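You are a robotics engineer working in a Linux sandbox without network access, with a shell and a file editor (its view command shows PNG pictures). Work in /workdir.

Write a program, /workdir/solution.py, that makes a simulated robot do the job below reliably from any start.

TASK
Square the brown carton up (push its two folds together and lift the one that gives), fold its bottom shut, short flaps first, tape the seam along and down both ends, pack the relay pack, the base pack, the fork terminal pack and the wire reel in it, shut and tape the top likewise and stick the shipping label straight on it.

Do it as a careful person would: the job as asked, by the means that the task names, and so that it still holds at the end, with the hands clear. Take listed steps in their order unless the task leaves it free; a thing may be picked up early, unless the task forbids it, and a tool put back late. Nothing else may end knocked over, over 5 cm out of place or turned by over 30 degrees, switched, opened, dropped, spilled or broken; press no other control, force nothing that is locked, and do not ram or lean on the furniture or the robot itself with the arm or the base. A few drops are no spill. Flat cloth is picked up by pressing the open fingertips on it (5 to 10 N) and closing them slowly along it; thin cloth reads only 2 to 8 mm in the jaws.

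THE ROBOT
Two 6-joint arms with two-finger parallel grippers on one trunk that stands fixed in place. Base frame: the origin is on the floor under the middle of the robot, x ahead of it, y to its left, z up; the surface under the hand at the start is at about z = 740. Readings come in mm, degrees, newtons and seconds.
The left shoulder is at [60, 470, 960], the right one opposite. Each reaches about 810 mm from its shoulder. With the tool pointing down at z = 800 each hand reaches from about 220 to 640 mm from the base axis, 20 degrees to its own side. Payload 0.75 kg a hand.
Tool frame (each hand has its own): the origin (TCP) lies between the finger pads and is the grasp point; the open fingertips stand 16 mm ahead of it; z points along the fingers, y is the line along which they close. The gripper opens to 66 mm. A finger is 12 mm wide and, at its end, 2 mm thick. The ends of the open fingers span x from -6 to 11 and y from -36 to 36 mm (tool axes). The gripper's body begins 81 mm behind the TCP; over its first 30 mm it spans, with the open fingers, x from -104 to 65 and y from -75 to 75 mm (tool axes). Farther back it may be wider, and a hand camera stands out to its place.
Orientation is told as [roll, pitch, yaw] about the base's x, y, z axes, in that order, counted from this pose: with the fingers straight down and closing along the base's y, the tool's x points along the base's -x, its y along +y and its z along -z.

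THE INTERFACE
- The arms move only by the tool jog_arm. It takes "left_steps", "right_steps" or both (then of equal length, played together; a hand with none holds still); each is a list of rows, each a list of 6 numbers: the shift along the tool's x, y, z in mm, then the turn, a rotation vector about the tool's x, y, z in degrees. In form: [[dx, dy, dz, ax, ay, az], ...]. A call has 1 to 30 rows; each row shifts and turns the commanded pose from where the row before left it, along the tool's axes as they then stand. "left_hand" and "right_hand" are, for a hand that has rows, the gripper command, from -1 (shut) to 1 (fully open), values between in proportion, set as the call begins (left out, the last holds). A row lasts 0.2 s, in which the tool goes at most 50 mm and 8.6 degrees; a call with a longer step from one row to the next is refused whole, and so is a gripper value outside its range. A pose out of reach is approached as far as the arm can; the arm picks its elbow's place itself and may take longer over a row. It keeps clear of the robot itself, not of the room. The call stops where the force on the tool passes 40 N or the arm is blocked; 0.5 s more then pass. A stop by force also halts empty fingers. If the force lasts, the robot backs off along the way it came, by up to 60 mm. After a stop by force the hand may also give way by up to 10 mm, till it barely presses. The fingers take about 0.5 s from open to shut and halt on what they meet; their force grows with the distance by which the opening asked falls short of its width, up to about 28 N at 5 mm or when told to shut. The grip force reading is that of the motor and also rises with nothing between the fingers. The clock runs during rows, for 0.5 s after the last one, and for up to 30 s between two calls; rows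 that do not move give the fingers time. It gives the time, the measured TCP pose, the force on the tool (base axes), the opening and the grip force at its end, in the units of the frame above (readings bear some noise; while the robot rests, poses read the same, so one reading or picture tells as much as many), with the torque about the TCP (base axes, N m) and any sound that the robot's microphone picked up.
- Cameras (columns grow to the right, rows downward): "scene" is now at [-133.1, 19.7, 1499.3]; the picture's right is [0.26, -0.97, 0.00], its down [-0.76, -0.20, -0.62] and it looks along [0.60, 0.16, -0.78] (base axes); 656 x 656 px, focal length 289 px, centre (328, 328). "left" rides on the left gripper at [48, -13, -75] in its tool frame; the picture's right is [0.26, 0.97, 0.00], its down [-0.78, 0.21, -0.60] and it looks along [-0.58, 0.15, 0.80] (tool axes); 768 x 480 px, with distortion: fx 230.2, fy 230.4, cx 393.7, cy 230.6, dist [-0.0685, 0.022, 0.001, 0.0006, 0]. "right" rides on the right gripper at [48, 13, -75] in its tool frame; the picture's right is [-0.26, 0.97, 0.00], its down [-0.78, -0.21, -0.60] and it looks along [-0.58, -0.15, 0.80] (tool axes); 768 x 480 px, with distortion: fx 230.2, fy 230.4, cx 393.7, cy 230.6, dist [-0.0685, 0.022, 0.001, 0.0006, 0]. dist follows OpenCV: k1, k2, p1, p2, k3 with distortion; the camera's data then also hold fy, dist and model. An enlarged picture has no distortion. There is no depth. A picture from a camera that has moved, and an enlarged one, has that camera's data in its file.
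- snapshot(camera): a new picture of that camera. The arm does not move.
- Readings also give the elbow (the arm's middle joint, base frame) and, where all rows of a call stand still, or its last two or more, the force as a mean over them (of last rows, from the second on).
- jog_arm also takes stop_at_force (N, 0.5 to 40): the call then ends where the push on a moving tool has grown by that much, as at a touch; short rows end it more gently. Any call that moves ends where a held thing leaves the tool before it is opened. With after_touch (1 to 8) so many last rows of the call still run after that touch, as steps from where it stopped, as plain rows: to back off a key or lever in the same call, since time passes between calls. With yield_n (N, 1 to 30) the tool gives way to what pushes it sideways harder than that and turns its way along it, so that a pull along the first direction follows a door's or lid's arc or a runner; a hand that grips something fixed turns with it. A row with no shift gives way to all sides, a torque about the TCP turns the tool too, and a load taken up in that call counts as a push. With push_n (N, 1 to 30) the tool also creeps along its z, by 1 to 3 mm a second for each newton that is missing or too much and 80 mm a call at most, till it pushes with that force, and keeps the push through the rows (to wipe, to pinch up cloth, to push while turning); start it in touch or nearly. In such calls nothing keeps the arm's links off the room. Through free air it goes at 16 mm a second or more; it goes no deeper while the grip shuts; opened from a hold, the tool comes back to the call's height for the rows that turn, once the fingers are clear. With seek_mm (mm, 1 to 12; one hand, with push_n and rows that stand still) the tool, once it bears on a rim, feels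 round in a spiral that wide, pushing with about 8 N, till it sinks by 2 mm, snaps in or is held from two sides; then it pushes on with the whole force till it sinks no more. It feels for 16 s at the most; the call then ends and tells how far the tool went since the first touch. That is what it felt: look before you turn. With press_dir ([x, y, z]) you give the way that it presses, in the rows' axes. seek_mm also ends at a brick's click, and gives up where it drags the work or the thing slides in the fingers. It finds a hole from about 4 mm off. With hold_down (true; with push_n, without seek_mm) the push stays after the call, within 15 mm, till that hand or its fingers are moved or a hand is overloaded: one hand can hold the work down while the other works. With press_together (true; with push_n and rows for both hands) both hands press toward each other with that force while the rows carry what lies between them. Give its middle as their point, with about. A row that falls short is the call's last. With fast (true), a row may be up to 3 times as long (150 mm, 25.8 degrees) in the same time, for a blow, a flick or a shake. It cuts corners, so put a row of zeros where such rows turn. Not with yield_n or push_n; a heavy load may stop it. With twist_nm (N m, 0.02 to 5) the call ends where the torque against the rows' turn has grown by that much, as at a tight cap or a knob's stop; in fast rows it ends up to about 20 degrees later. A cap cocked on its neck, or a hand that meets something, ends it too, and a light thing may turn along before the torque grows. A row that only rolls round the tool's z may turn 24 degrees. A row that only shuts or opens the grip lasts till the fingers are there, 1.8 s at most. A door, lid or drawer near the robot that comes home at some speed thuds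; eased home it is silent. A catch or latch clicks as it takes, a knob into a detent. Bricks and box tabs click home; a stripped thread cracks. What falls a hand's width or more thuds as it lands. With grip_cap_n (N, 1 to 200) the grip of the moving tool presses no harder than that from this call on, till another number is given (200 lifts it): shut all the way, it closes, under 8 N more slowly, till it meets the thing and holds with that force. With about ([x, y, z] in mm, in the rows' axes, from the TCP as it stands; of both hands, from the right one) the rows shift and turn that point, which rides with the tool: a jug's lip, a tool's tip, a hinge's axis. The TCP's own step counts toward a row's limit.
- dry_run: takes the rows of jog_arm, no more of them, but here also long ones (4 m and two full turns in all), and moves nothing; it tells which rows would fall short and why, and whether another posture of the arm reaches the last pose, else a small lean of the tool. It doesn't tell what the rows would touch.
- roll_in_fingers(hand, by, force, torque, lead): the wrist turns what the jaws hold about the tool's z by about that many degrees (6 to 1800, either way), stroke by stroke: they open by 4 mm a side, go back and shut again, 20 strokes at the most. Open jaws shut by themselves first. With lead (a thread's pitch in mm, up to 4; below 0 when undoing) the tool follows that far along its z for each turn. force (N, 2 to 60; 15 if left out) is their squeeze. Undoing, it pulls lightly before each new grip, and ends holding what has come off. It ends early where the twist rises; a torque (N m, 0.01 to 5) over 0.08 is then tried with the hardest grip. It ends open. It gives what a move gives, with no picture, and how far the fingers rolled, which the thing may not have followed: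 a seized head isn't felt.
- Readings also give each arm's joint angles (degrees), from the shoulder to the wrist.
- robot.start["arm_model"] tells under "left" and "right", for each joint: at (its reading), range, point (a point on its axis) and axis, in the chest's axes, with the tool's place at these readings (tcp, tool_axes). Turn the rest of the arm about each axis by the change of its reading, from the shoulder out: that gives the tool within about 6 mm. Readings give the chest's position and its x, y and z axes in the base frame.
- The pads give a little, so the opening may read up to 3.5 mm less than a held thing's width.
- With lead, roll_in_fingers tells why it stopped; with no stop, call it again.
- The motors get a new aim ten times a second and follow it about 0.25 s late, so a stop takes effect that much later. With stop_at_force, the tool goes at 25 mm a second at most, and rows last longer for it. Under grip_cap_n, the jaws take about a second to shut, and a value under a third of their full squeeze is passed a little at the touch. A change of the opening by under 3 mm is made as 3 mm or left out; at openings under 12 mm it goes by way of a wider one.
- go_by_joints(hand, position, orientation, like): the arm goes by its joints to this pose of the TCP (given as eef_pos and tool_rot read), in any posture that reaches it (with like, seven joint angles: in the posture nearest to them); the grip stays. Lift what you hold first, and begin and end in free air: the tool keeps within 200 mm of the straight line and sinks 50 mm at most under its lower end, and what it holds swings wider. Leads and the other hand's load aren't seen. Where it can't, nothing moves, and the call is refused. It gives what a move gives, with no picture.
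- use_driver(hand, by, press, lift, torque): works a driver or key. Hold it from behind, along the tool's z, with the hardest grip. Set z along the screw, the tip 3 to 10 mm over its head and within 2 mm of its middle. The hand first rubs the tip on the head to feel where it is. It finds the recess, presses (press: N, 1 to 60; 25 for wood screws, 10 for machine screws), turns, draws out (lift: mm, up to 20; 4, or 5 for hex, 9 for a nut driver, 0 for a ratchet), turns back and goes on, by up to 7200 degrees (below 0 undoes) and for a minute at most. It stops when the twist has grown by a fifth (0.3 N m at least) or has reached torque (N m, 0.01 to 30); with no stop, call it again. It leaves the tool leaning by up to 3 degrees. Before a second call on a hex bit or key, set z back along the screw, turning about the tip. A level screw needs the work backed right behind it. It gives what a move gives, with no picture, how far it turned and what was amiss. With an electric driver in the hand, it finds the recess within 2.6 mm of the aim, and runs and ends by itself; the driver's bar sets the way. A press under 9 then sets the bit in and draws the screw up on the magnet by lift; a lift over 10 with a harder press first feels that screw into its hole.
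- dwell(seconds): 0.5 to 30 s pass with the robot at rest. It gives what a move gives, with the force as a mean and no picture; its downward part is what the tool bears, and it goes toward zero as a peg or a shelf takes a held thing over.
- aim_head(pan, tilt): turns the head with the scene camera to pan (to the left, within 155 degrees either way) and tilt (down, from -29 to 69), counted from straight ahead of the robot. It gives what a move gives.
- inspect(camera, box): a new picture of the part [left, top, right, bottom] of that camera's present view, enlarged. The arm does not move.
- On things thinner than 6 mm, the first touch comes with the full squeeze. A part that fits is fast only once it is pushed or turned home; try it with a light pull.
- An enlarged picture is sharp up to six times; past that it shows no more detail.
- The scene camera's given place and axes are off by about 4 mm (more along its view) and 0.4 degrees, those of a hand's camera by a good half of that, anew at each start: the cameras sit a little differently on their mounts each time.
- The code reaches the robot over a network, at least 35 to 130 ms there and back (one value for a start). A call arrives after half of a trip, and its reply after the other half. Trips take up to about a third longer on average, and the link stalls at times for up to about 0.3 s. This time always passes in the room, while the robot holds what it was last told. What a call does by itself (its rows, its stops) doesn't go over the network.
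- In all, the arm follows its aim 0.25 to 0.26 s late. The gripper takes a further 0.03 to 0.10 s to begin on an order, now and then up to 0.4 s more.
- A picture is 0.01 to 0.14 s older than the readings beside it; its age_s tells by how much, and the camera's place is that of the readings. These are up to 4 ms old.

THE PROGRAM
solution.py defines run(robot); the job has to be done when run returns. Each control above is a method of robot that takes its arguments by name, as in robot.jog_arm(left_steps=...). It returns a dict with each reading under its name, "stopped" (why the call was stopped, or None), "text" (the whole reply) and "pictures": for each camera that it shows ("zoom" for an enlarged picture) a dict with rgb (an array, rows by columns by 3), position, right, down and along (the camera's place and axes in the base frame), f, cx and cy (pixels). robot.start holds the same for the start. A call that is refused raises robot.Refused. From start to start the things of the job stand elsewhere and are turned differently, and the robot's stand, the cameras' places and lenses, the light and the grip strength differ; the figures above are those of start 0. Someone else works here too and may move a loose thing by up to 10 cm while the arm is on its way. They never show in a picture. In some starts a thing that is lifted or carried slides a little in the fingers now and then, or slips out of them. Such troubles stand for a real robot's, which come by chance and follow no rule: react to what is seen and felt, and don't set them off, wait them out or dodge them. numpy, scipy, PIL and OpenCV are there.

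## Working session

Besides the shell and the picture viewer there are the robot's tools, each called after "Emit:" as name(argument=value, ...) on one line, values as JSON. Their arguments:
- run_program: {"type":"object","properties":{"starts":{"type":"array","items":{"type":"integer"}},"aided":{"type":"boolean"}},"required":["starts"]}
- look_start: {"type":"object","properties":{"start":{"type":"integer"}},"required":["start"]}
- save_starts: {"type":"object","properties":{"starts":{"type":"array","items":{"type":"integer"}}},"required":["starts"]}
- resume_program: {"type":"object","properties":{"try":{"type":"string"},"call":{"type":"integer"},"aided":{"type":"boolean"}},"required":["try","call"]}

Start 0 reads:
clock: 0.0
left_eef_pos: [356.2, 218.4, 1028.8]
left_tool_rot: [0.8, 0.9, -0.2]
left_wrist_force: [0.3, 0.6, 0.2]
left_moment: [0.06, 0.0, -0.02]
left_opening: 66.1
left_grasp_force: 0.0
left_joint angles: [40.3, 6.6, 0.0, 87.7, 0.0, 86.9, 40.1]
left_elbow: [130.9, 409.0, 1251.1]
right_eef_pos: [330.8, -122.6, 1006.7]
right_tool_rot: [-1.0, 0.8, 0.2]
right_wrist_force: [0.2, -0.8, -0.3]
right_moment: [-0.01, 0.0, 0.0]
right_opening: 66.1
right_grasp_force: 0.1
right_joint angles: [52.0, 17.3, 0.0, 77.0, 0.0, 87.0, 51.7]
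right_elbow: [150.2, -355.1, 1229.0]
chest position: [0.1, 0.1, 960.1]
chest axes: [[1.0, -0.0002, 0.0], [0.0002, 1.0, 0.0], [0.0, 0.0, 1.0]]
head pan, tilt: [14.9, 51.4]
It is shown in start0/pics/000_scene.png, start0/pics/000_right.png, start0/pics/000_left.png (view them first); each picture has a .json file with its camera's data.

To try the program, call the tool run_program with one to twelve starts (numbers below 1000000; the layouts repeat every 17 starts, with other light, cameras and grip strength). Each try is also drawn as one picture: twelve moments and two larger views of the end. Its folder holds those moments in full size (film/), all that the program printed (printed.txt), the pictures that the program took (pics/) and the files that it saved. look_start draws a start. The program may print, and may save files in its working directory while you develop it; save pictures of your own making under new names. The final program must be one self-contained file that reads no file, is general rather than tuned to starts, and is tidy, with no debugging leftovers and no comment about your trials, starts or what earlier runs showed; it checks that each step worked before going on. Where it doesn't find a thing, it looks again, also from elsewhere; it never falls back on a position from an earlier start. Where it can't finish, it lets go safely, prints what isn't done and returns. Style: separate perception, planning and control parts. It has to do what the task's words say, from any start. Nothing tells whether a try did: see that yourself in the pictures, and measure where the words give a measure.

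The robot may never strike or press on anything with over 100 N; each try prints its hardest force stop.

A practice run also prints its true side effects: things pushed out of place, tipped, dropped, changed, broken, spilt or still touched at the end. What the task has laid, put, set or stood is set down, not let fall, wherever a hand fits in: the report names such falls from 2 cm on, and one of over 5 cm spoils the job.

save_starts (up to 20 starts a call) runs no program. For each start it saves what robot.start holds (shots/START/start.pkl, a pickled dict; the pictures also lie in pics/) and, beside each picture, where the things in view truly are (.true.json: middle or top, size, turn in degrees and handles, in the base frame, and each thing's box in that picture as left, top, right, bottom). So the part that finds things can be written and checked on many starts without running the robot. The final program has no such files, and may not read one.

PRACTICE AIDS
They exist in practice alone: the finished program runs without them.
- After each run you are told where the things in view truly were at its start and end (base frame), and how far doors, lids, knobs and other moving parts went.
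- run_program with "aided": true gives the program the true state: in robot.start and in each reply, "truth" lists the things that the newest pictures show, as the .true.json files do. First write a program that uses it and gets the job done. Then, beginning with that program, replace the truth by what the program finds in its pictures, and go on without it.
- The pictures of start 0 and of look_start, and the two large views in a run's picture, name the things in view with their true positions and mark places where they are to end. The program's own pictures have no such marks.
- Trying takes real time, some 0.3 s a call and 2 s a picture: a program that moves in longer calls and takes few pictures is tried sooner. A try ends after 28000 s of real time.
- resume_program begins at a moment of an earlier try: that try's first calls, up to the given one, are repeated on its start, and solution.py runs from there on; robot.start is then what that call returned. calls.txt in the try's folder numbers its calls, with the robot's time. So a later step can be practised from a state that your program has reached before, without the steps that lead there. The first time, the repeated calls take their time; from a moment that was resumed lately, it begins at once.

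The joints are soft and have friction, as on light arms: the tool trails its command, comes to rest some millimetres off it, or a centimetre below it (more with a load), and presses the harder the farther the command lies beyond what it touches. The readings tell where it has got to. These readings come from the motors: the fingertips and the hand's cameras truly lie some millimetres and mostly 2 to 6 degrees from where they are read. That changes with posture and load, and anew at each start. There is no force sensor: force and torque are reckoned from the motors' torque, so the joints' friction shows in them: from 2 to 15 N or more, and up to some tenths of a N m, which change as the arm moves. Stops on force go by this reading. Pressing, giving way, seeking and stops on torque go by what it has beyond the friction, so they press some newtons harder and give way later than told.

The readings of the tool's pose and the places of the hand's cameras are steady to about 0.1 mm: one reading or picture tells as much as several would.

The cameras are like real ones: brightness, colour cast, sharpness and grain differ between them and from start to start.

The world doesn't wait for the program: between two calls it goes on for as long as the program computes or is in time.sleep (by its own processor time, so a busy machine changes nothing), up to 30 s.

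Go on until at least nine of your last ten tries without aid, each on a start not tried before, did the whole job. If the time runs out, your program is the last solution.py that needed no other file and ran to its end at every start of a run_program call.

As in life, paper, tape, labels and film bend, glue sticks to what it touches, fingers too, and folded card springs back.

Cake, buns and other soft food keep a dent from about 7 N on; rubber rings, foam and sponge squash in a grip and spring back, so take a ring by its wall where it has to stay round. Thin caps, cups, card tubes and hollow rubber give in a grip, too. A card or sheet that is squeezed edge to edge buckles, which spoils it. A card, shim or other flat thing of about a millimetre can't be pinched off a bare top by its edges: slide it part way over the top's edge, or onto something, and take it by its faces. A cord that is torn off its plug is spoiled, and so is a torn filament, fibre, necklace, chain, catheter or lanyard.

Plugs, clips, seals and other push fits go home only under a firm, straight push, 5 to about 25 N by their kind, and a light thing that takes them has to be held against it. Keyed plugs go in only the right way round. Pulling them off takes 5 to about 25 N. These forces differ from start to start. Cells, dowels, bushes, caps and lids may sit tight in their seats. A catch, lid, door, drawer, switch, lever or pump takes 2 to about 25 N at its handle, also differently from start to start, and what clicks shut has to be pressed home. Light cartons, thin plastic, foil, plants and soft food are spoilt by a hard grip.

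```bash
cd /workdir; ls -laR . | head -50; cat start0/pics/*.json; nproc; free -g; python3 -V
```

```text
.:
total 16
drwxr-xr-x  4 agent agent 4096 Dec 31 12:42 .
drwxr-xr-x 22 root  root  4096 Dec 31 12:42 ..
drwxr-xr-x  2 agent agent 4096 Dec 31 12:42 pics
drwxr-xr-x  3 agent agent 4096 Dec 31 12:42 start0

./pics:
total 8
drwxr-xr-x 2 agent agent 4096 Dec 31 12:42 .
drwxr-xr-x 4 agent agent 4096 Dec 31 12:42 ..

./start0:
total 12
drwxr-xr-x 3 agent agent 4096 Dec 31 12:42 .
drwxr-xr-x 4 agent agent 4096 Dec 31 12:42 ..
drwxr-xr-x 2 agent agent 4096 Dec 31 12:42 pics

./start0/pics:
total 1612
drwxr-xr-x 2 agent agent   4096 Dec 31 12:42 .
drwxr-xr-x 3 agent agent   4096 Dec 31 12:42 ..
-rw-r--r-- 1 agent agent    271 Jan  1  1970 000_left.json
-rw-r--r-- 1 agent agent 547476 Jan  1  1970 000_left.png
-rw-r--r-- 1 agent agent    273 Jan  1  1970 000_right.json
-rw-r--r-- 1 agent agent 482708 Jan  1  1970 000_right.png
-rw-r--r-- 1 agent agent    196 Jan  1  1970 000_scene.json
-rw-r--r-- 1 agent agent 597522 Jan  1  1970 000_scene.png
{"position": [309.6, 205.1, 1104.2], "right": [-0.2504, 0.968, 0.0162], "down": [0.7865, 0.1937, 0.5864], "along": [0.5645, 0.1596, -0.8098], "f": 230.2, "cx": 393.7, "cy": 230.6, "fy": 230.4, "dist": [-0.0685, 0.022, 0.001, 0.0006, 0], "model": "radial", "age_s": 0.024}{"position": [283.7, -109.3, 1083.0], "right": [0.254, 0.967, -0.0217], "down": [0.7849, -0.1929, 0.5888], "along": [0.5652, -0.1666, -0.8079], "f": 230.2, "cx": 393.7, "cy": 230.6, "fy": 230.4, "dist": [-0.0685, 0.022, 0.001, 0.0006, 0], "model": "radial", "age_s": 0.045}{"position": [-133.1, 19.7, 1499.3], "right": [0.2569, -0.9664, 0.0], "down": [-0.7554, -0.2008, -0.6237], "along": [0.6028, 0.1602, -0.7817], "f": 289.4, "cx": 328.0, "cy": 328.0, "age_s": 0.041}2
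               total        used        free      shared  buff/cache   available
Mem:               3           0           3           0           0           3
Swap:              0           0           0
Python 3.13.15
```

View /workdir/start0/pics/000_scene.png

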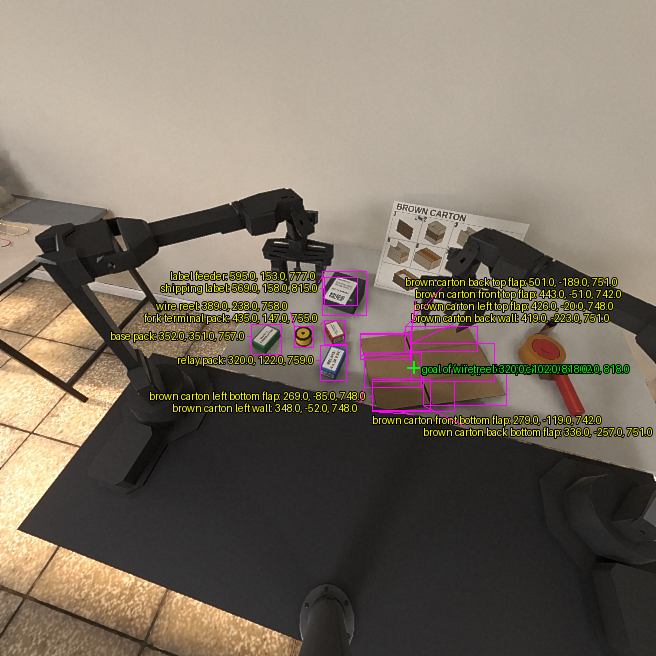

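View /workdir/start0/pics/000_right.png

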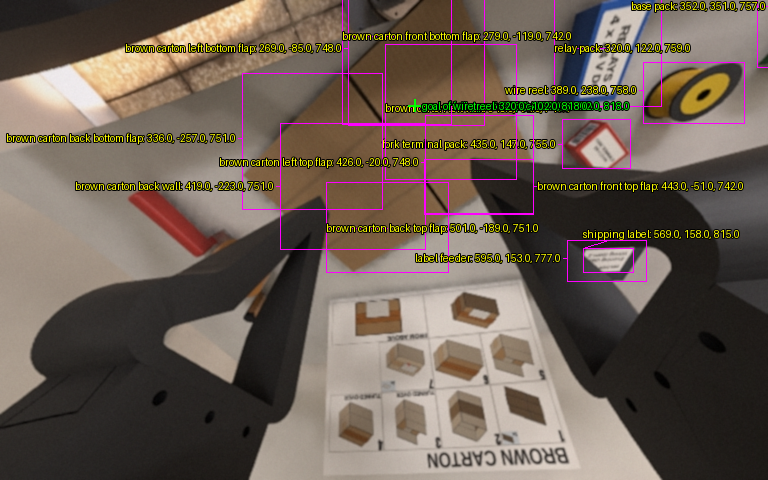

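View /workdir/start0/pics/000_left.png

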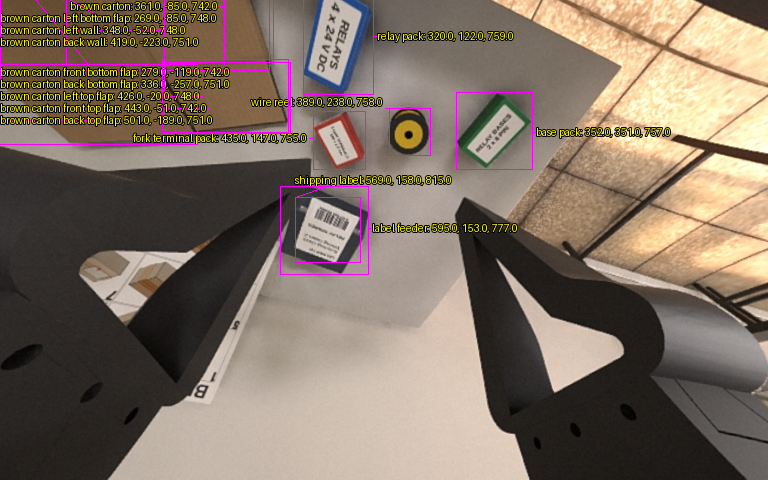

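Emit:
save_starts(starts=[0,1,2,3,4,5,6,7,8,9,10,11,12,13,14,15,16])

```text
shots/0: start.pkl, pics/000_scene.true.json, pics/000_right.true.json, pics/000_left.true.json
shots/1: start.pkl, pics/000_scene.true.json, pics/000_right.true.json, pics/000_left.true.json
shots/2: start.pkl, pics/000_scene.true.json, pics/000_right.true.json, pics/000_left.true.json
shots/3: start.pkl, pics/000_scene.true.json, pics/000_right.true.json, pics/000_left.true.json
shots/4: start.pkl, pics/000_scene.true.json, pics/000_right.true.json, pics/000_left.true.json
shots/5: start.pkl, pics/000_scene.true.json, pics/000_right.true.json, pics/000_left.true.json
shots/6: start.pkl, pics/000_scene.true.json, pics/000_right.true.json, pics/000_left.true.json
shots/7: start.pkl, pics/000_scene.true.json, pics/000_right.true.json, pics/000_left.true.json
shots/8: start.pkl, pics/000_scene.true.json, pics/000_right.true.json, pics/000_left.true.json
shots/9: start.pkl, pics/000_scene.true.json, pics/000_right.true.json, pics/000_left.true.json
shots/10: start.pkl, pics/000_scene.true.json, pics/000_right.true.json, pics/000_left.true.json
shots/11: start.pkl, pics/000_scene.true.json, pics/000_right.true.json, pics/000_left.true.json
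shots/12: start.pkl, pics/000_scene.true.json, pics/000_right.true.json, pics/000_left.true.json
shots/13: start.pkl, pics/000_scene.true.json, pics/000_right.true.json, pics/000_left.true.json
shots/14: start.pkl, pics/000_scene.true.json, pics/000_right.true.json, pics/000_left.true.json
shots/15: start.pkl, pics/000_scene.true.json, pics/000_right.true.json, pics/000_left.true.json
shots/16: start.pkl, pics/000_scene.true.json, pics/000_right.true.json, pics/000_left.true.json
```

```bash
cd /workdir; ls -R shots | head -30; cat shots/0/pics/*scene*.true.json; pip list 2>/dev/null
```

```text
shots:
0
1
10
11
12
13
14
15
16
2
3
4
5
6
7
8
9

shots/0:
pics
start.pkl

shots/0/pics:
000_left.json
000_left.png
000_left.true.json
000_right.json
000_right.png
000_right.true.json
{"time_s": 0.0, "things": [{"name": "brown carton", "centre": [361.0, -85.0, 742.0], "size": [220.0, 101.0, 4.0], "yaw": -67.0, "tilt": 0, "foot_top_z": [740.0, 743.0]}, {"name": "relay pack", "centre": [320.0, 122.0, 759.0], "size": [50.0, 90.0, 38.0], "yaw": -98.0, "tilt": 0, "foot_top_z": [740.0, 778.0], "box": [320, 345, 346, 380]}, {"name": "brown carton inside", "top": [320.0, -102.0, 818.0], "size": [208.0, 138.0], "yaw": -67.0}, {"name": "base pack", "centre": [352.0, 351.0, 757.0], "size": [52.0, 82.0, 34.0], "yaw": 74.0, "tilt": 0, "foot_top_z": [740.0, 774.0], "box": [251, 324, 281, 354]}, {"name": "fork terminal pack", "centre": [435.0, 147.0, 755.0], "size": [46.0, 66.0, 30.0], "yaw": -51.0, "tilt": 0, "foot_top_z": [740.0, 770.0], "box": [324, 320, 345, 344]}, {"name": "wire reel", "centre": [389.0, 238.0, 758.0], "size": [56.0, 56.0, 36.0], "yaw": 102.0, "tilt": 0, "foot_top_z": [740.0, 776.0], "box": [294, 326, 313, 347]}, {"name": "shipping label", "centre": [569.0, 158.0, 815.0],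 "size": [76.0, 114.0, 0.0], "yaw": -100.0, "tilt": 0, "foot_top_z": [814.0, 816.0], "box": [324, 277, 357, 305]}, {"name": "brown carton left bottom flap", "centre": [269.0, -85.0, 748.0], "handles": [[251.0, -118.0, 749.0]], "moves": "turns", "axis": [0.38, -0.92, 0.03], "pivot": [304.0, -70.0, 748.0], "now": 0.0, "shut_open": [90.0, 0.0], "box": [372, 379, 430, 410]}, {"name": "brown carton left wall", "centre": [348.0, -52.0, 748.0], "moves": "turns", "axis": [-0.92, -0.38, 0.0], "pivot": [376.0, -122.0, 749.0], "now": 2.0, "shut_open": [90.0, 0.0], "box": [364, 352, 421, 387]}, {"name": "brown carton front bottom flap", "centre": [279.0, -119.0, 742.0], "handles": [[238.0, -97.0, 742.0]], "moves": "turns", "axis": [-0.38, 0.92, 0.0], "pivot": [314.0, -104.0, 742.0], "now": 0.0, "shut_open": [90.0, 0.0], "box": [372, 381, 454, 411]}, {"name": "brown carton back bottom flap", "centre": [336.0, -257.0, 751.0], "handles": [[323.0, -302.0, 751.0]], "moves": "turns", "axis": [0.38, -0.92, 0.0], "pivot": [372.0, -243.0, 751.0], "now": 0.0, "shut_open": [90.0, 0.0], "box": [423, 371, 506, 405]}, {"name": "brown carton back wall", "centre": [419.0, -223.0, 751.0], "moves": "turns", "axis": [-0.92, -0.38, 0.0], "pivot": [461.0, -325.0, 749.0], "now": 178.0, "shut_open": [90.0, 0.0], "box": [411, 343, 494, 381]}, {"name": "brown carton left top flap", "centre": [426.0, -20.0, 748.0], "handles": [[454.0, -8.0, 748.0]], "moves": "turns", "axis": [-0.38, 0.92, -0.03], "pivot": [391.0, -34.0, 748.0], "now": 0.0, "shut_open": [90.0, 0.0], "box": [360, 333, 410, 359]}, {"name": "brown carton front top flap", "centre": [443.0, -51.0, 742.0], "handles": [[471.0, -39.0, 742.0]], "moves": "turns", "axis": [0.38, -0.92, 0.0], "pivot": [408.0, -65.0, 742.0], "now": 0.0, "shut_open": [90.0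, 0.0], "box": [360, 334, 411, 355]}, {"name": "brown carton back top flap", "centre": [501.0, -189.0, 751.0], "handles": [[528.0, -178.0, 751.0]], "moves": "turns", "axis": [-0.38, 0.92, 0.0], "pivot": [465.0, -204.0, 751.0], "now": 0.0, "shut_open": [90.0, 0.0], "box": [405, 326, 477, 351]}, {"name": "label feeder", "centre": [595.0, 153.0, 777.0], "size": [120.0, 118.0, 75.0], "yaw": -100.0, "tilt": 0, "foot_top_z": [740.0, 815.0], "box": [322, 271, 366, 315]}]}
```

```bash
cd /workdir; python3 -c "
import json,pickle
for s in range(17):
    seen={}
    for c in ['scene','left','right']:
        d=json.load(open(f'shots/{s}/pics/000_{c}.true.json'))
        for t in d['things']: seen.setdefault(t['name'],t)
    print('---',s)
    for n,t in seen.items():
        if 'flap' in n or 'wall' in n: continue
        print('  ',n,t.get('centre',t.get('top')),t.get('size'),t.get('yaw'))
d=pickle.load(open('shots/0/start.pkl','rb'))
for k,v in d.items():
    if k!='pictures': print(k,v)
print({k:{kk:(vv if kk!='rgb' else vv.shape) for kk,vv in v.items()} for k,v in d['pictures'].items()})
"; python3 -c "
import importlib
for m in ['numpy','scipy','PIL','cv2','matplotlib','mujoco','skimage','numba','torch','sklearn']:
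    try: print(m, importlib.import_module(m).__version__)
    except Exception as e: print(m,'no')
"; which gcc g++ cc
```

```text
--- 0
   brown carton [361.0, -85.0, 742.0] [220.0, 101.0, 4.0] -67.0
   relay pack [320.0, 122.0, 759.0] [50.0, 90.0, 38.0] -98.0
   brown carton inside [320.0, -102.0, 818.0] [208.0, 138.0] -67.0
   base pack [352.0, 351.0, 757.0] [52.0, 82.0, 34.0] 74.0
   fork terminal pack [435.0, 147.0, 755.0] [46.0, 66.0, 30.0] -51.0
   wire reel [389.0, 238.0, 758.0] [56.0, 56.0, 36.0] 102.0
   shipping label [569.0, 158.0, 815.0] [76.0, 114.0, 0.0] -100.0
   label feeder [595.0, 153.0, 777.0] [120.0, 118.0, 75.0] -100.0
--- 1
   brown carton [414.0, -168.0, 742.0] [220.0, 101.0, 4.0] -78.0
   relay pack [311.0, 44.0, 759.0] [50.0, 90.0, 38.0] -142.0
   brown carton inside [371.0, -177.0, 818.0] [208.0, 138.0] -78.0
   base pack [291.0, 203.0, 757.0] [52.0, 82.0, 34.0] -17.0
   fork terminal pack [425.0, 63.0, 755.0] [46.0, 66.0, 30.0] -165.0
   wire reel [409.0, 227.0, 758.0] [56.0, 56.0, 36.0] 12.0
   shipping label [531.0, 107.0, 815.0] [76.0, 114.0, 0.0] -103.0
   label feeder [557.0, 102.0, 777.0] [120.0, 118.0, 75.0] -103.0
--- 2
   brown carton [450.0, -225.0, 742.0] [220.0, 101.0, 4.0] -90.0
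   relay pack [348.0, -65.0, 759.0] [50.0, 90.0, 38.0] -176.0
   brown carton inside [405.0, -225.0, 818.0] [208.0, 138.0] -90.0
   base pack [324.0, 39.0, 757.0] [52.0, 82.0, 34.0] 8.0
   fork terminal pack [480.0, 166.0, 755.0] [46.0, 66.0, 30.0] 121.0
   wire reel [430.0, 78.0, 758.0] [56.0, 56.0, 36.0] 77.0
   shipping label [580.0, 10.0, 815.0] [76.0, 114.0, 0.0] -90.0
   label feeder [606.0, 10.0, 777.0] [120.0, 118.0, 75.0] -90.0
--- 3
   brown carton [380.0, -163.0, 742.0] [220.0, 101.0, 4.0] -78.0
   relay pack [371.0, 99.0, 759.0] [50.0, 90.0, 38.0] 137.0
   brown carton inside [336.0, -173.0, 818.0] [208.0, 138.0] -78.0
   base pack [404.0, 235.0, 757.0] [52.0, 82.0, 34.0] -19.0
   fork terminal pack [476.0, 25.0, 755.0] [46.0, 66.0, 30.0] -6.0
   wire reel [504.0, 302.0, 758.0] [56.0, 56.0, 36.0] -151.0
   shipping label [600.0, 140.0, 815.0] [76.0, 114.0, 0.0] -70.0
   label feeder [624.0, 149.0, 777.0] [120.0, 118.0, 75.0] -70.0
--- 4
   brown carton [414.0, -238.0, 742.0] [220.0, 101.0, 4.0] -99.0
   relay pack [636.0, -118.0, 759.0] [50.0, 90.0, 38.0] 175.0
   brown carton inside [370.0, -230.0, 818.0] [208.0, 138.0] -99.0
   base pack [348.0, 24.0, 757.0] [52.0, 82.0, 34.0] -43.0
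   fork terminal pack [461.0, -66.0, 755.0] [46.0, 66.0, 30.0] -109.0
   wire reel [461.0, 164.0, 758.0] [56.0, 56.0, 36.0] -27.0
   shipping label [587.0, 10.0, 815.0] [76.0, 114.0, 0.0] -91.0
   red tape gun [570.0, -647.0, 769.0] [307.0, 125.0, 58.0] -1.0
--- 5
   brown carton [371.0, -149.0, 742.0] [220.0, 101.0, 4.0] -62.0
   relay pack [320.0, 43.0, 759.0] [50.0, 90.0, 38.0] -92.0
   brown carton inside [331.0, -170.0, 818.0] [208.0, 138.0] -62.0
   base pack [367.0, 136.0, 757.0] [52.0, 82.0, 34.0] 168.0
   fork terminal pack [442.0, 239.0, 755.0] [46.0, 66.0, 30.0] 129.0
   wire reel [551.0, 165.0, 758.0] [56.0, 56.0, 36.0] -110.0
   shipping label [545.0, 12.0, 815.0] [76.0, 114.0, 0.0] -111.0
   label feeder [569.0, 3.0, 777.0] [120.0, 118.0, 75.0] -111.0
--- 6
   relay pack [360.0, 25.0, 759.0] [50.0, 90.0, 38.0] 49.0
   brown carton inside [458.0, -202.0, 818.0] [208.0, 138.0] -120.0
   base pack [394.0, 216.0, 757.0] [52.0, 82.0, 34.0] 76.0
   fork terminal pack [479.0, 27.0, 755.0] [46.0, 66.0, 30.0] 42.0
   wire reel [345.0, -131.0, 758.0] [56.0, 56.0, 36.0] 85.0
   shipping label [596.0, 54.0, 815.0] [76.0, 114.0, 0.0] -84.0
   label feeder [622.0, 56.0, 777.0] [120.0, 118.0, 75.0] -84.0
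--- 7
   brown carton [325.0, -124.0, 742.0] [220.0, 101.0, 4.0] -88.0
   relay pack [383.0, 140.0, 759.0] [50.0, 90.0, 38.0] 131.0
   brown carton inside [280.0, -126.0, 818.0] [208.0, 138.0] -88.0
   base pack [336.0, 267.0, 757.0] [52.0, 82.0, 34.0] 167.0
   fork terminal pack [437.0, 27.0, 755.0] [46.0, 66.0, 30.0] 140.0
   wire reel [543.0, 228.0, 758.0] [56.0, 56.0, 36.0] 165.0
   shipping label [563.0, 89.0, 815.0] [76.0, 114.0, 0.0] -82.0
   label feeder [588.0, 92.0, 777.0] [120.0, 118.0, 75.0] -82.0
--- 8
   brown carton [481.0, -288.0, 742.0] [220.0, 101.0, 4.0] -61.0
   relay pack [367.0, -64.0, 759.0] [50.0, 90.0, 38.0] -46.0
   brown carton inside [442.0, -309.0, 818.0] [208.0, 138.0] -61.0
   base pack [334.0, 59.0, 757.0] [52.0, 82.0, 34.0] 152.0
   fork terminal pack [491.0, -82.0, 755.0] [46.0, 66.0, 30.0] -110.0
   wire reel [426.0, 81.0, 758.0] [56.0, 56.0, 36.0] -173.0
   shipping label [606.0, -61.0, 815.0] [76.0, 114.0, 0.0] -92.0
   label feeder [632.0, -62.0, 777.0] [120.0, 118.0, 75.0] -92.0
--- 9
   brown carton [319.0, -131.0, 742.0] [220.0, 101.0, 4.0] -85.0
   relay pack [319.0, 125.0, 759.0] [50.0, 90.0, 38.0] 112.0
   brown carton inside [275.0, -135.0, 818.0] [208.0, 138.0] -85.0
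   base pack [349.0, 268.0, 757.0] [52.0, 82.0, 34.0] -25.0
   fork terminal pack [437.0, 69.0, 755.0] [46.0, 66.0, 30.0] -109.0
   wire reel [583.0, -3.0, 758.0] [56.0, 56.0, 36.0] -156.0
   shipping label [556.0, 141.0, 815.0] [76.0, 114.0, 0.0] -88.0
   label feeder [582.0, 142.0, 777.0] [120.0, 118.0, 75.0] -88.0
--- 10
   brown carton [475.0, -16.0, 742.0] [220.0, 101.0, 4.0] -96.0
   relay pack [403.0, 147.0, 759.0] [50.0, 90.0, 38.0] -83.0
   brown carton inside [430.0, -11.0, 818.0] [208.0, 138.0] -96.0
   base pack [348.0, 294.0, 757.0] [52.0, 82.0, 34.0] -166.0
   fork terminal pack [436.0, 254.0, 755.0] [46.0, 66.0, 30.0] -13.0
   wire reel [490.0, 353.0, 758.0] [56.0, 56.0, 36.0] 61.0
   shipping label [575.0, 216.0, 815.0] [76.0, 114.0, 0.0] -96.0
   label feeder [601.0, 214.0, 777.0] [120.0, 118.0, 75.0] -96.0
--- 11
   brown carton [383.0, -163.0, 742.0] [220.0, 101.0, 4.0] -88.0
   relay pack [385.0, 180.0, 759.0] [50.0, 90.0, 38.0] -170.0
   brown carton inside [338.0, -165.0, 818.0] [208.0, 138.0] -88.0
   base pack [305.0, 193.0, 757.0] [52.0, 82.0, 34.0] -1.0
   fork terminal pack [342.0, 51.0, 755.0] [46.0, 66.0, 30.0] -112.0
   wire reel [492.0, 17.0, 758.0] [56.0, 56.0, 36.0] 99.0
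   shipping label [509.0, 136.0, 815.0] [76.0, 114.0, 0.0] -75.0
   label feeder [534.0, 143.0, 777.0] [120.0, 118.0, 75.0] -75.0
--- 12
   brown carton [362.0, -249.0, 742.0] [220.0, 101.0, 4.0] -81.0
   relay pack [332.0, -56.0, 759.0] [50.0, 90.0, 38.0] -85.0
   brown carton inside [318.0, -256.0, 818.0] [208.0, 138.0] -81.0
   base pack [356.0, 39.0, 757.0] [52.0, 82.0, 34.0] -93.0
   fork terminal pack [455.0, -35.0, 755.0] [46.0, 66.0, 30.0] -87.0
   wire reel [327.0, 144.0, 758.0] [56.0, 56.0, 36.0] 130.0
   shipping label [527.0, 74.0, 815.0] [76.0, 114.0, 0.0] -89.0
   label feeder [553.0, 74.0, 777.0] [120.0, 118.0, 75.0] -89.0
--- 13
   brown carton [450.0, -175.0, 742.0] [220.0, 101.0, 4.0] -90.0
   relay pack [451.0, 211.0, 759.0] [50.0, 90.0, 38.0] 49.0
   brown carton inside [405.0, -175.0, 818.0] [208.0, 138.0] -90.0
   base pack [374.0, 5.0, 757.0] [52.0, 82.0, 34.0] 25.0
   fork terminal pack [553.0, 175.0, 755.0] [46.0, 66.0, 30.0] 1.0
   wire reel [481.0, 38.0, 758.0] [56.0, 56.0, 36.0] 31.0
   shipping label [580.0, 60.0, 815.0] [76.0, 114.0, 0.0] -90.0
--- 14
   brown carton [362.0, -291.0, 742.0] [220.0, 101.0, 4.0] -64.0
   relay pack [309.0, -97.0, 759.0] [50.0, 90.0, 38.0] 89.0
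   brown carton inside [322.0, -311.0, 818.0] [208.0, 138.0] -64.0
   base pack [318.0, 149.0, 757.0] [52.0, 82.0, 34.0] 12.0
   fork terminal pack [416.0, -7.0, 755.0] [46.0, 66.0, 30.0] 121.0
   wire reel [526.0, 81.0, 758.0] [56.0, 56.0, 36.0] -66.0
   shipping label [573.0, -49.0, 815.0] [76.0, 114.0, 0.0] -95.0
   label feeder [599.0, -51.0, 777.0] [120.0, 118.0, 75.0] -95.0
--- 15
   brown carton [400.0, -175.0, 742.0] [220.0, 101.0, 4.0] -90.0
   relay pack [312.0, 54.0, 759.0] [50.0, 90.0, 38.0] 12.0
   brown carton inside [355.0, -175.0, 818.0] [208.0, 138.0] -90.0
   base pack [346.0, 180.0, 757.0] [52.0, 82.0, 34.0] -156.0
   fork terminal pack [425.0, 30.0, 755.0] [46.0, 66.0, 30.0] -93.0
   wire reel [434.0, 217.0, 758.0] [56.0, 56.0, 36.0] -105.0
   shipping label [530.0, 60.0, 815.0] [76.0, 114.0, 0.0] -90.0
   label feeder [556.0, 60.0, 777.0] [120.0, 118.0, 75.0] -90.0
--- 16
   relay pack [304.0, 82.0, 759.0] [50.0, 90.0, 38.0] -95.0
   brown carton inside [308.0, -177.0, 818.0] [208.0, 138.0] -93.0
   base pack [403.0, 233.0, 757.0] [52.0, 82.0, 34.0] 103.0
   fork terminal pack [414.0, 15.0, 755.0] [46.0, 66.0, 30.0] 156.0
   wire reel [525.0, 138.0, 758.0] [56.0, 56.0, 36.0] -33.0
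   shipping label [514.0, 19.0, 815.0] [76.0, 114.0, 0.0] -89.0
   red tape gun [421.0, -537.0, 769.0] [307.0, 125.0, 58.0] 18.0
   label feeder [540.0, 19.0, 777.0] [120.0, 118.0, 75.0] -89.0
stopped None
text clock: 0.0
left_eef_pos: [356.2, 218.4, 1028.8]
left_tool_rot: [0.8, 0.9, -0.2]
left_wrist_force: [0.3, 0.6, 0.2]
left_moment: [0.06, 0.0, -0.02]
left_opening: 66.1
left_grasp_force: 0.0
left_joint angles: [40.3, 6.6, 0.0, 87.7, 0.0, 86.9, 40.1]
left_elbow: [130.9, 409.0, 1251.1]
right_eef_pos: [330.8, -122.6, 1006.7]
right_tool_rot: [-1.0, 0.8, 0.2]
right_wrist_force: [0.2, -0.8, -0.3]
right_moment: [-0.01, 0.0, 0.0]
right_opening: 66.1
right_grasp_force: 0.1
right_joint angles: [52.0, 17.3, 0.0, 77.0, 0.0, 87.0, 51.7]
right_elbow: [150.2, -355.1, 1229.0]
chest position: [0.1, 0.1, 960.1]
chest axes: [[1.0, -0.0002, 0.0], [0.0002, 1.0, 0.0], [0.0, 0.0, 1.0]]
head pan, tilt: [14.9, 51.4]
clock 0.0
left_eef_pos [356.2, 218.4, 1028.8]
left_tool_rot [0.8, 0.9, -0.2]
left_wrist_force [0.3, 0.6, 0.2]
left_moment [0.06, 0.0, -0.02]
left_opening 66.1
left_grasp_force 0.0
left_joint angles [40.3, 6.6, 0.0, 87.7, 0.0, 86.9, 40.1]
left_elbow [130.9, 409.0, 1251.1]
right_eef_pos [330.8, -122.6, 1006.7]
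right_tool_rot [-1.0, 0.8, 0.2]
right_wrist_force [0.2, -0.8, -0.3]
right_moment [-0.01, 0.0, 0.0]
right_opening 66.1
right_grasp_force 0.1
right_joint angles [52.0, 17.3, 0.0, 77.0, 0.0, 87.0, 51.7]
right_elbow [150.2, -355.1, 1229.0]
chest position [0.1, 0.1, 960.1]
chest axes [[1.0, -0.0002, 0.0], [0.0002, 1.0, 0.0], [0.0, 0.0, 1.0]]
head pan, tilt [14.9, 51.4]
arm_model {'left': {'at': [40.35, 6.61, 0.0, 87.7, 0.02, 86.91, 40.13], 'range': [[-175.0, 175.0], [-104.0, 70.0], [0.0, 0.0], [2.0, 178.0], [-175.0, 175.0], [-105.0, 126.0], [-175.0, 175.0]], 'point': [[60.0, 470.0, -48.0], [60.0, 470.0, 0.0], [60.0, 470.0, 0.0], [131.4, 409.3, 291.1], [283.4, 280.2, 276.1], [359.4, 215.7, 268.6], [357.7, 217.1, 163.9]], 'axis': [[0.0, 0.0, -1.0], [0.6474, 0.7621, 0.0], [0.0, 0.0, 0.0], [0.6474, 0.7621, 0.0], [-0.76, 0.6456, 0.0752], [0.6474, 0.7621, -0.0004], [0.0165, -0.0136, 0.9998]], 'slides': [False, False, False, False, False, False, False], 'tcp': [356.2, 218.4, 68.9], 'tool_axes': [[-0.9999, 0.0029, 0.0158], [0.0031, 0.9999, 0.0135], [-0.0157, 0.0136, -0.9998]]}, 'right': {'at': [52.03, 17.26, 0.0, 77.02, 0.05, 87.03, 51.75], 'range': [[-175.0, 175.0], [-104.0, 70.0], [0.0, 0.0], [2.0, 178.0], [-175.0, 175.0], [-105.0, 126.0], [-175.0, 175.0]], 'point': [[60.0, -470.0, -48.1], [60.0, -470.0, 0.0], [60.0, -470.0, 0.0], [149.7, -355.0, 268.8], [272.4, -197.8, 253.9], [333.8, -119.1, 246.4], [332.2, -121.0, 141.7]], 'axis': [[0.0, 0.0, 1.0], [-0.7884, 0.6152, 0.0], [0.0, 0.0, 0.0], [-0.7884, 0.6152, 0.0], [0.6135, 0.7862, -0.0746], [-0.7883, 0.6152, 0.0008], [-0.0147, -0.0175, -0.9997]], 'slides': [False, False, False, False, False, False, False], 'tcp': [330.9, -122.6, 46.8], 'tool_axes': [[-0.9999, -0.004, 0.0139], [-0.0043, 0.9998, -0.0174], [-0.0139, -0.0175, -0.9998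]]}}
{'scene': {'position': array([-133.1,   19.7, 1499.3]), 'right': array([ 0.2569, -0.9664,  0.    ]), 'down': array([-0.7554, -0.2008, -0.6237]), 'along': array([ 0.6028,  0.1602, -0.7817]), 'f': 289.4, 'cx': 328.0, 'cy': 328.0, 'age_s': 0.041, 'rgb': (656, 656, 3)}, 'right': {'position': array([ 283.7, -109.3, 1083. ]), 'right': array([ 0.254 ,  0.967 , -0.0217]), 'down': array([ 0.7849, -0.1929,  0.5888]), 'along': array([ 0.5652, -0.1666, -0.8079]), 'f': 230.2, 'cx': 393.7, 'cy': 230.6, 'fy': 230.4, 'dist': array([-0.0685,  0.022 ,  0.001 ,  0.0006,  0.    ]), 'model': 'radial', 'age_s': 0.045, 'rgb': (480, 768, 3)}, 'left': {'position': array([ 309.6,  205.1, 1104.2]), 'right': array([-0.2504,  0.968 ,  0.0162]), 'down': array([0.7865, 0.1937, 0.5864]), 'along': array([ 0.5645,  0.1596, -0.8098]), 'f': 230.2, 'cx': 393.7, 'cy': 230.6, 'fy': 230.4, 'dist': array([-0.0685,  0.022 ,  0.001 ,  0.0006,  0.    ]), 'model': 'radial', 'age_s': 0.024, 'rgb': (480, 768, 3)}}
numpy 2.3.5
scipy 1.16.1
PIL 12.3.0
cv2 4.12.0
matplotlib no
mujoco 3.10.0
skimage no
numba no
torch no
sklearn nowhich: no gcc in (/usr/local/sbin:/usr/local/bin:/usr/sbin:/usr/bin:/sbin:/bin)
which: no g++ in (/usr/local/sbin:/usr/local/bin:/usr/sbin:/usr/bin:/sbin:/bin)
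which: no cc in (/usr/local/sbin:/usr/local/bin:/usr/sbin:/usr/bin:/sbin:/bin)
```

```bash
cd /workdir; mkdir -p v; python3 -c "
from PIL import Image
W=Image.new('RGB',(3*620,6*300))
for s in range(17):
    im=Image.open(f'shots/{s}/pics/000_scene.png').crop((36,170,656,470))
    W.paste(im,((s%3)*620,(s//3)*300))
W.save('v/all.png')
"
```

```text
(no output)
```

View /workdir/v/all.png

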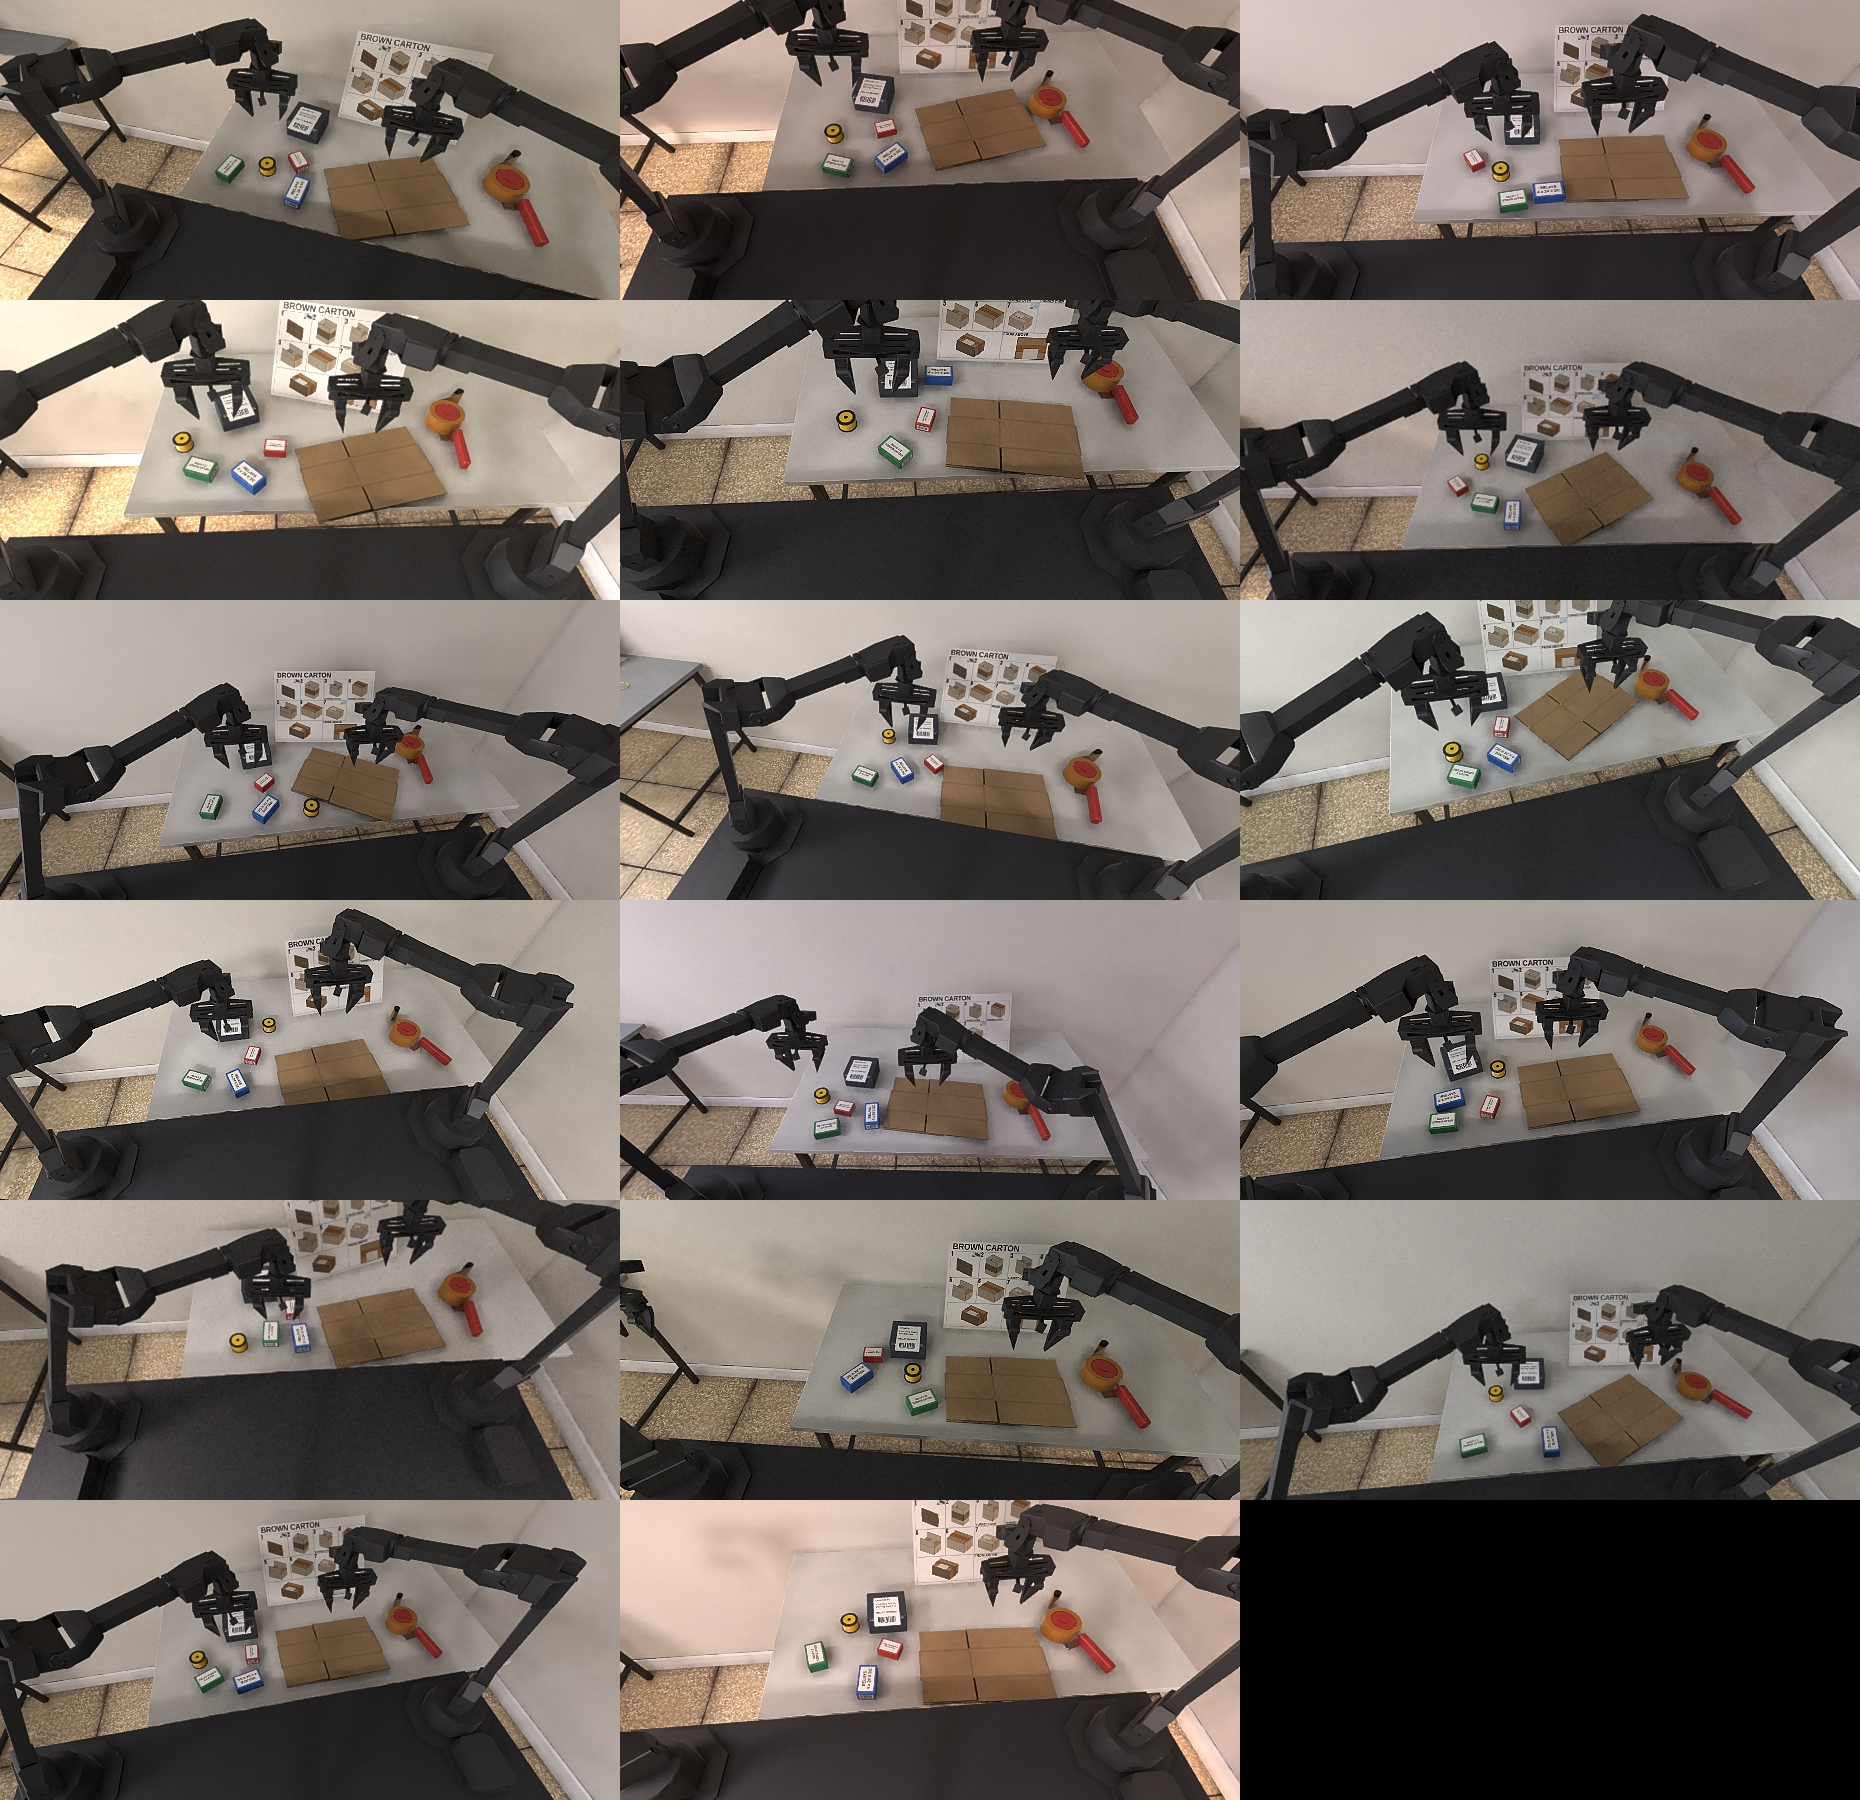

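```bash
cd /workdir; cat > solution.py <<'EOF'
import numpy as np, os, sys
from PIL import Image
def run(robot):
    print(os.getcwd(), sys.version)
    print([m for m in dir(robot) if not m.startswith('_')])
    r=robot.jog_arm(right_steps=[[3,-12,-4,0,0,0]]*25)
    print(r['text'])
    print(r.keys(), r['pictures'].keys())
    r=robot.snapshot(camera='scene')
    print(r['text'])
    for t in r.get('truth',[]): print(t)
    for i,b in enumerate([[310,140,440,270],[320,150,385,215],[375,150,440,215],[320,200,385,265],[375,200,440,265],[440,250,550,360],[270,245,340,315],[320,270,480,390],[210,260,330,380]]):
        r=robot.inspect(camera='scene',box=b)
        Image.fromarray(r['pictures']['zoom']['rgb']).save(f'z{i}.png')
    print(r['text'])
    print({k:v for k,v in r['pictures']['zoom'].items() if k!='rgb'}, r['pictures']['zoom']['rgb'].shape)
EOF
```

```text
(no output)
```

Emit:
run_program(starts=[16], aided=true)

```text
start 16: the program ran to its end; ended at 9 s after 11 calls; force stops 0; side effects: none; picture: runs/002_start16/film.png
truly, at the start (base frame, mm): relay pack middle [304.0, 82.0, 759.0], turned -95.0 degrees; brown carton inside top [308.0, -177.0, 818.0], turned -93.0 degrees; base pack middle [403.0, 233.0, 757.0], turned 103.0 degrees; fork terminal pack middle [414.0, 15.0, 755.0], turned 156.0 degrees; wire reel middle [525.0, 138.0, 758.0], turned -33.0 degrees; shipping label middle [514.0, 19.0, 815.0], turned -89.0 degrees; brown carton back wall middle [345.0, -329.0, 751.0], turned to 178.0 degrees (shut 90.0, open 0.0); brown carton back top flap middle [433.0, -334.0, 751.0], turned to 0.0 degrees (shut 90.0, open 0.0); brown carton back bottom flap middle [256.0, -325.0, 751.0], turned to 0.0 degrees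 (shut 90.0, open 0.0); brown carton front top flap middle [441.0, -184.0, 742.0], turned to 0.0 degrees (shut 90.0, open 0.0); brown carton left wall middle [354.0, -144.0, 748.0], turned to 2.0 degrees (shut 90.0, open 0.0); brown carton left top flap middle [439.0, -149.0, 748.0], turned to 0.0 degrees (shut 90.0, open 0.0); brown carton front bottom flap middle [264.0, -175.0, 742.0], turned to 0.0 degrees (shut 90.0, open 0.0); brown carton left bottom flap middle [269.0, -140.0, 748.0], turned to 0.0 degrees (shut 90.0, open 0.0); red tape gun middle [421.0, -537.0, 769.0], turned 18.0 degrees; label feeder middle [540.0, 19.0, 777.0], turned -89.0 degrees
truly, at the end (base frame, mm): relay pack middle [304.0, 82.0, 759.0], turned -95.0 degrees; brown carton inside top [308.0, -177.0, 818.0], turned -93.0 degrees; base pack middle [403.0, 233.0, 757.0], turned 103.0 degrees; fork terminal pack middle [414.0, 15.0, 755.0], turned 156.0 degrees; wire reel middle [525.0, 138.0, 758.0], turned -33.0 degrees; shipping label middle [514.0, 19.0, 815.0], turned -89.0 degrees; red tape gun middle [421.0, -537.0, 769.0], turned 18.0 degrees; brown carton right wall middle [343.0, -364.0, 744.0], turned to 2.0 degrees (shut 90.0, open 0.0); brown carton right bottom flap middle [258.0, -360.0, 744.0], turned to -0.0 degrees (shut 90.0, open 0.0); brown carton back wall middle [345.0, -329.0, 751.0], turned to 178.0 degrees (shut 90.0, open 0.0); brown carton back bottom flap middle [256.0, -325.0, 751.0], turned to 0.0 degrees (shut 90.0, open 0.0); brown carton back top flap middle [433.0, -334.0, 751.0], turned to 0.0 degrees (shut 90.0, open 0.0)
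truly, parts that move: brown carton back wall turns from 90 (shut) to 0 (open) degrees: 178 at the start, 178 to 178 on the way, 178 at the end; brown carton back top flap turns from 90 (shut) to 0 (open) degrees: 0 at the start, 0 to 0 on the way, 0 at the end; brown carton back bottom flap turns from 90 (shut) to 0 (open) degrees: 0 at the start, 0 to 0 on the way, 0 at the end; brown carton front top flap turns from 90 (shut) to 0 (open) degrees: 0 at the start, 0 to 0 on the way, 0 at the end; brown carton left wall turns from 90 (shut) to 0 (open) degrees: 2 at the start, 2 to 2 on the way, 2 at the end; brown carton left top flap turns from 90 (shut) to 0 (open) degrees: 0 at the start, 0 to 0 on the way, 0 at the end; brown carton front bottom flap turns from 90 (shut) to 0 (open) degrees: 0 at the start, 0 to 0 on the way, 0 at the end; brown carton left bottom flap turns from 90 (shut) to 0 (open) degrees: 0 at the start, 0 to 0 on the way, 0 at the end
[-0.1, 0.0, 959.8]
chest axes: [[1.0, 0.0, 0.0], [0.0, 1.0, 0.0], [0.0, 0.0, 1.0]]
head pan, tilt: [-4.7, 55.4]
dict_keys(['stopped', 'text', 'clock', 'left_eef_pos', 'left_tool_rot', 'left_wrist_force', 'left_moment', 'left_opening', 'left_grasp_force', 'left_joint angles', 'left_elbow', 'right_eef_pos', 'right_tool_rot', 'right_wrist_force', 'right_moment', 'right_opening', 'right_grasp_force', 'right_joint angles', 'right_elbow', "right joints allow a turn about the tool's z of", 'chest position', 'chest axes', 'head pan, tilt', 'truth', 'pictures']) dict_keys([])
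taken
{'name': 'relay pack', 'centre': [304.0, 82.0, 759.0], 'size': [50.0, 90.0, 38.0], 'yaw': -95.0, 'tilt': 0, 'foot_top_z': [740.0, 778.0]}
{'name': 'brown carton inside', 'top': [308.0, -177.0, 818.0], 'size': [208.0, 138.0], 'yaw': -93.0}
{'name': 'base pack', 'centre': [403.0, 233.0, 757.0], 'size': [52.0, 82.0, 34.0], 'yaw': 103.0, 'tilt': 0, 'foot_top_z': [740.0, 774.0]}
{'name': 'fork terminal pack', 'centre': [414.0, 15.0, 755.0], 'size': [46.0, 66.0, 30.0], 'yaw': 156.0, 'tilt': 0, 'foot_top_z': [740.0, 770.0]}
{'name': 'wire reel', 'centre': [525.0, 138.0, 758.0], 'size': [56.0, 56.0, 36.0], 'yaw': -33.0, 'tilt': 0, 'foot_top_z': [740.0, 776.0]}
{'name': 'shipping label', 'centre': [514.0, 19.0, 815.0], 'size': [76.0, 114.0, 0.0], 'yaw': -89.0, 'tilt': 0, 'foot_top_z': [814.0, 816.0]}
{'name': 'red tape gun', 'centre': [421.0, -537.0, 769.0], 'size': [307.0, 125.0, 58.0], 'yaw': 18.0, 'tilt': 0, 'foot_top_z': [740.0, 798.0], 'handles': [[337.0, -582.0, 769.0]]}
{'name': 'brown carton back wall', 'centre': [345.0, -329.0, 751.0], 'moves': 'turns', 'axis': [-1.0, 0.05, 0.0], 'pivot': [339.0, -439.0, 749.0], 'now': 178.0, 'shut_open': [90.0, 0.0]}
{'name': 'brown carton back bottom flap', 'centre': [256.0, -325.0, 751.0], 'handles': [[225.0, -359.0, 751.0]], 'moves': 'turns', 'axis': [-0.05, -1.0, 0.0], 'pivot': [294.0, -326.0, 751.0], 'now': 0.0, 'shut_open': [90.0, 0.0]}
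{'name': 'brown carton back top flap', 'centre': [433.0, -334.0, 751.0], 'handles': [[463.0, -335.0, 751.0]], 'moves': 'turns', 'axis': [0.05, 1.0, 0.0], 'pivot': [395.0, -332.0, 751.0], 'now': 0.0, 'shut_open': [90.0, 0.0]}
5.47 times; it has an f, cx and cy of its own
{'position': array([-134.8,   -5.8, 1494.2]), 'right': array([-0.0812, -0.9967,  0.    ]), 'down': array([-0.82  ,  0.0668, -0.5685]), 'along': array([ 0.5666, -0.0462, -0.8227]), 'f': 1660.7, 'cx': 645.1, 'cy': 371.7, 'age_s': 0.022} (656, 656, 3)
```

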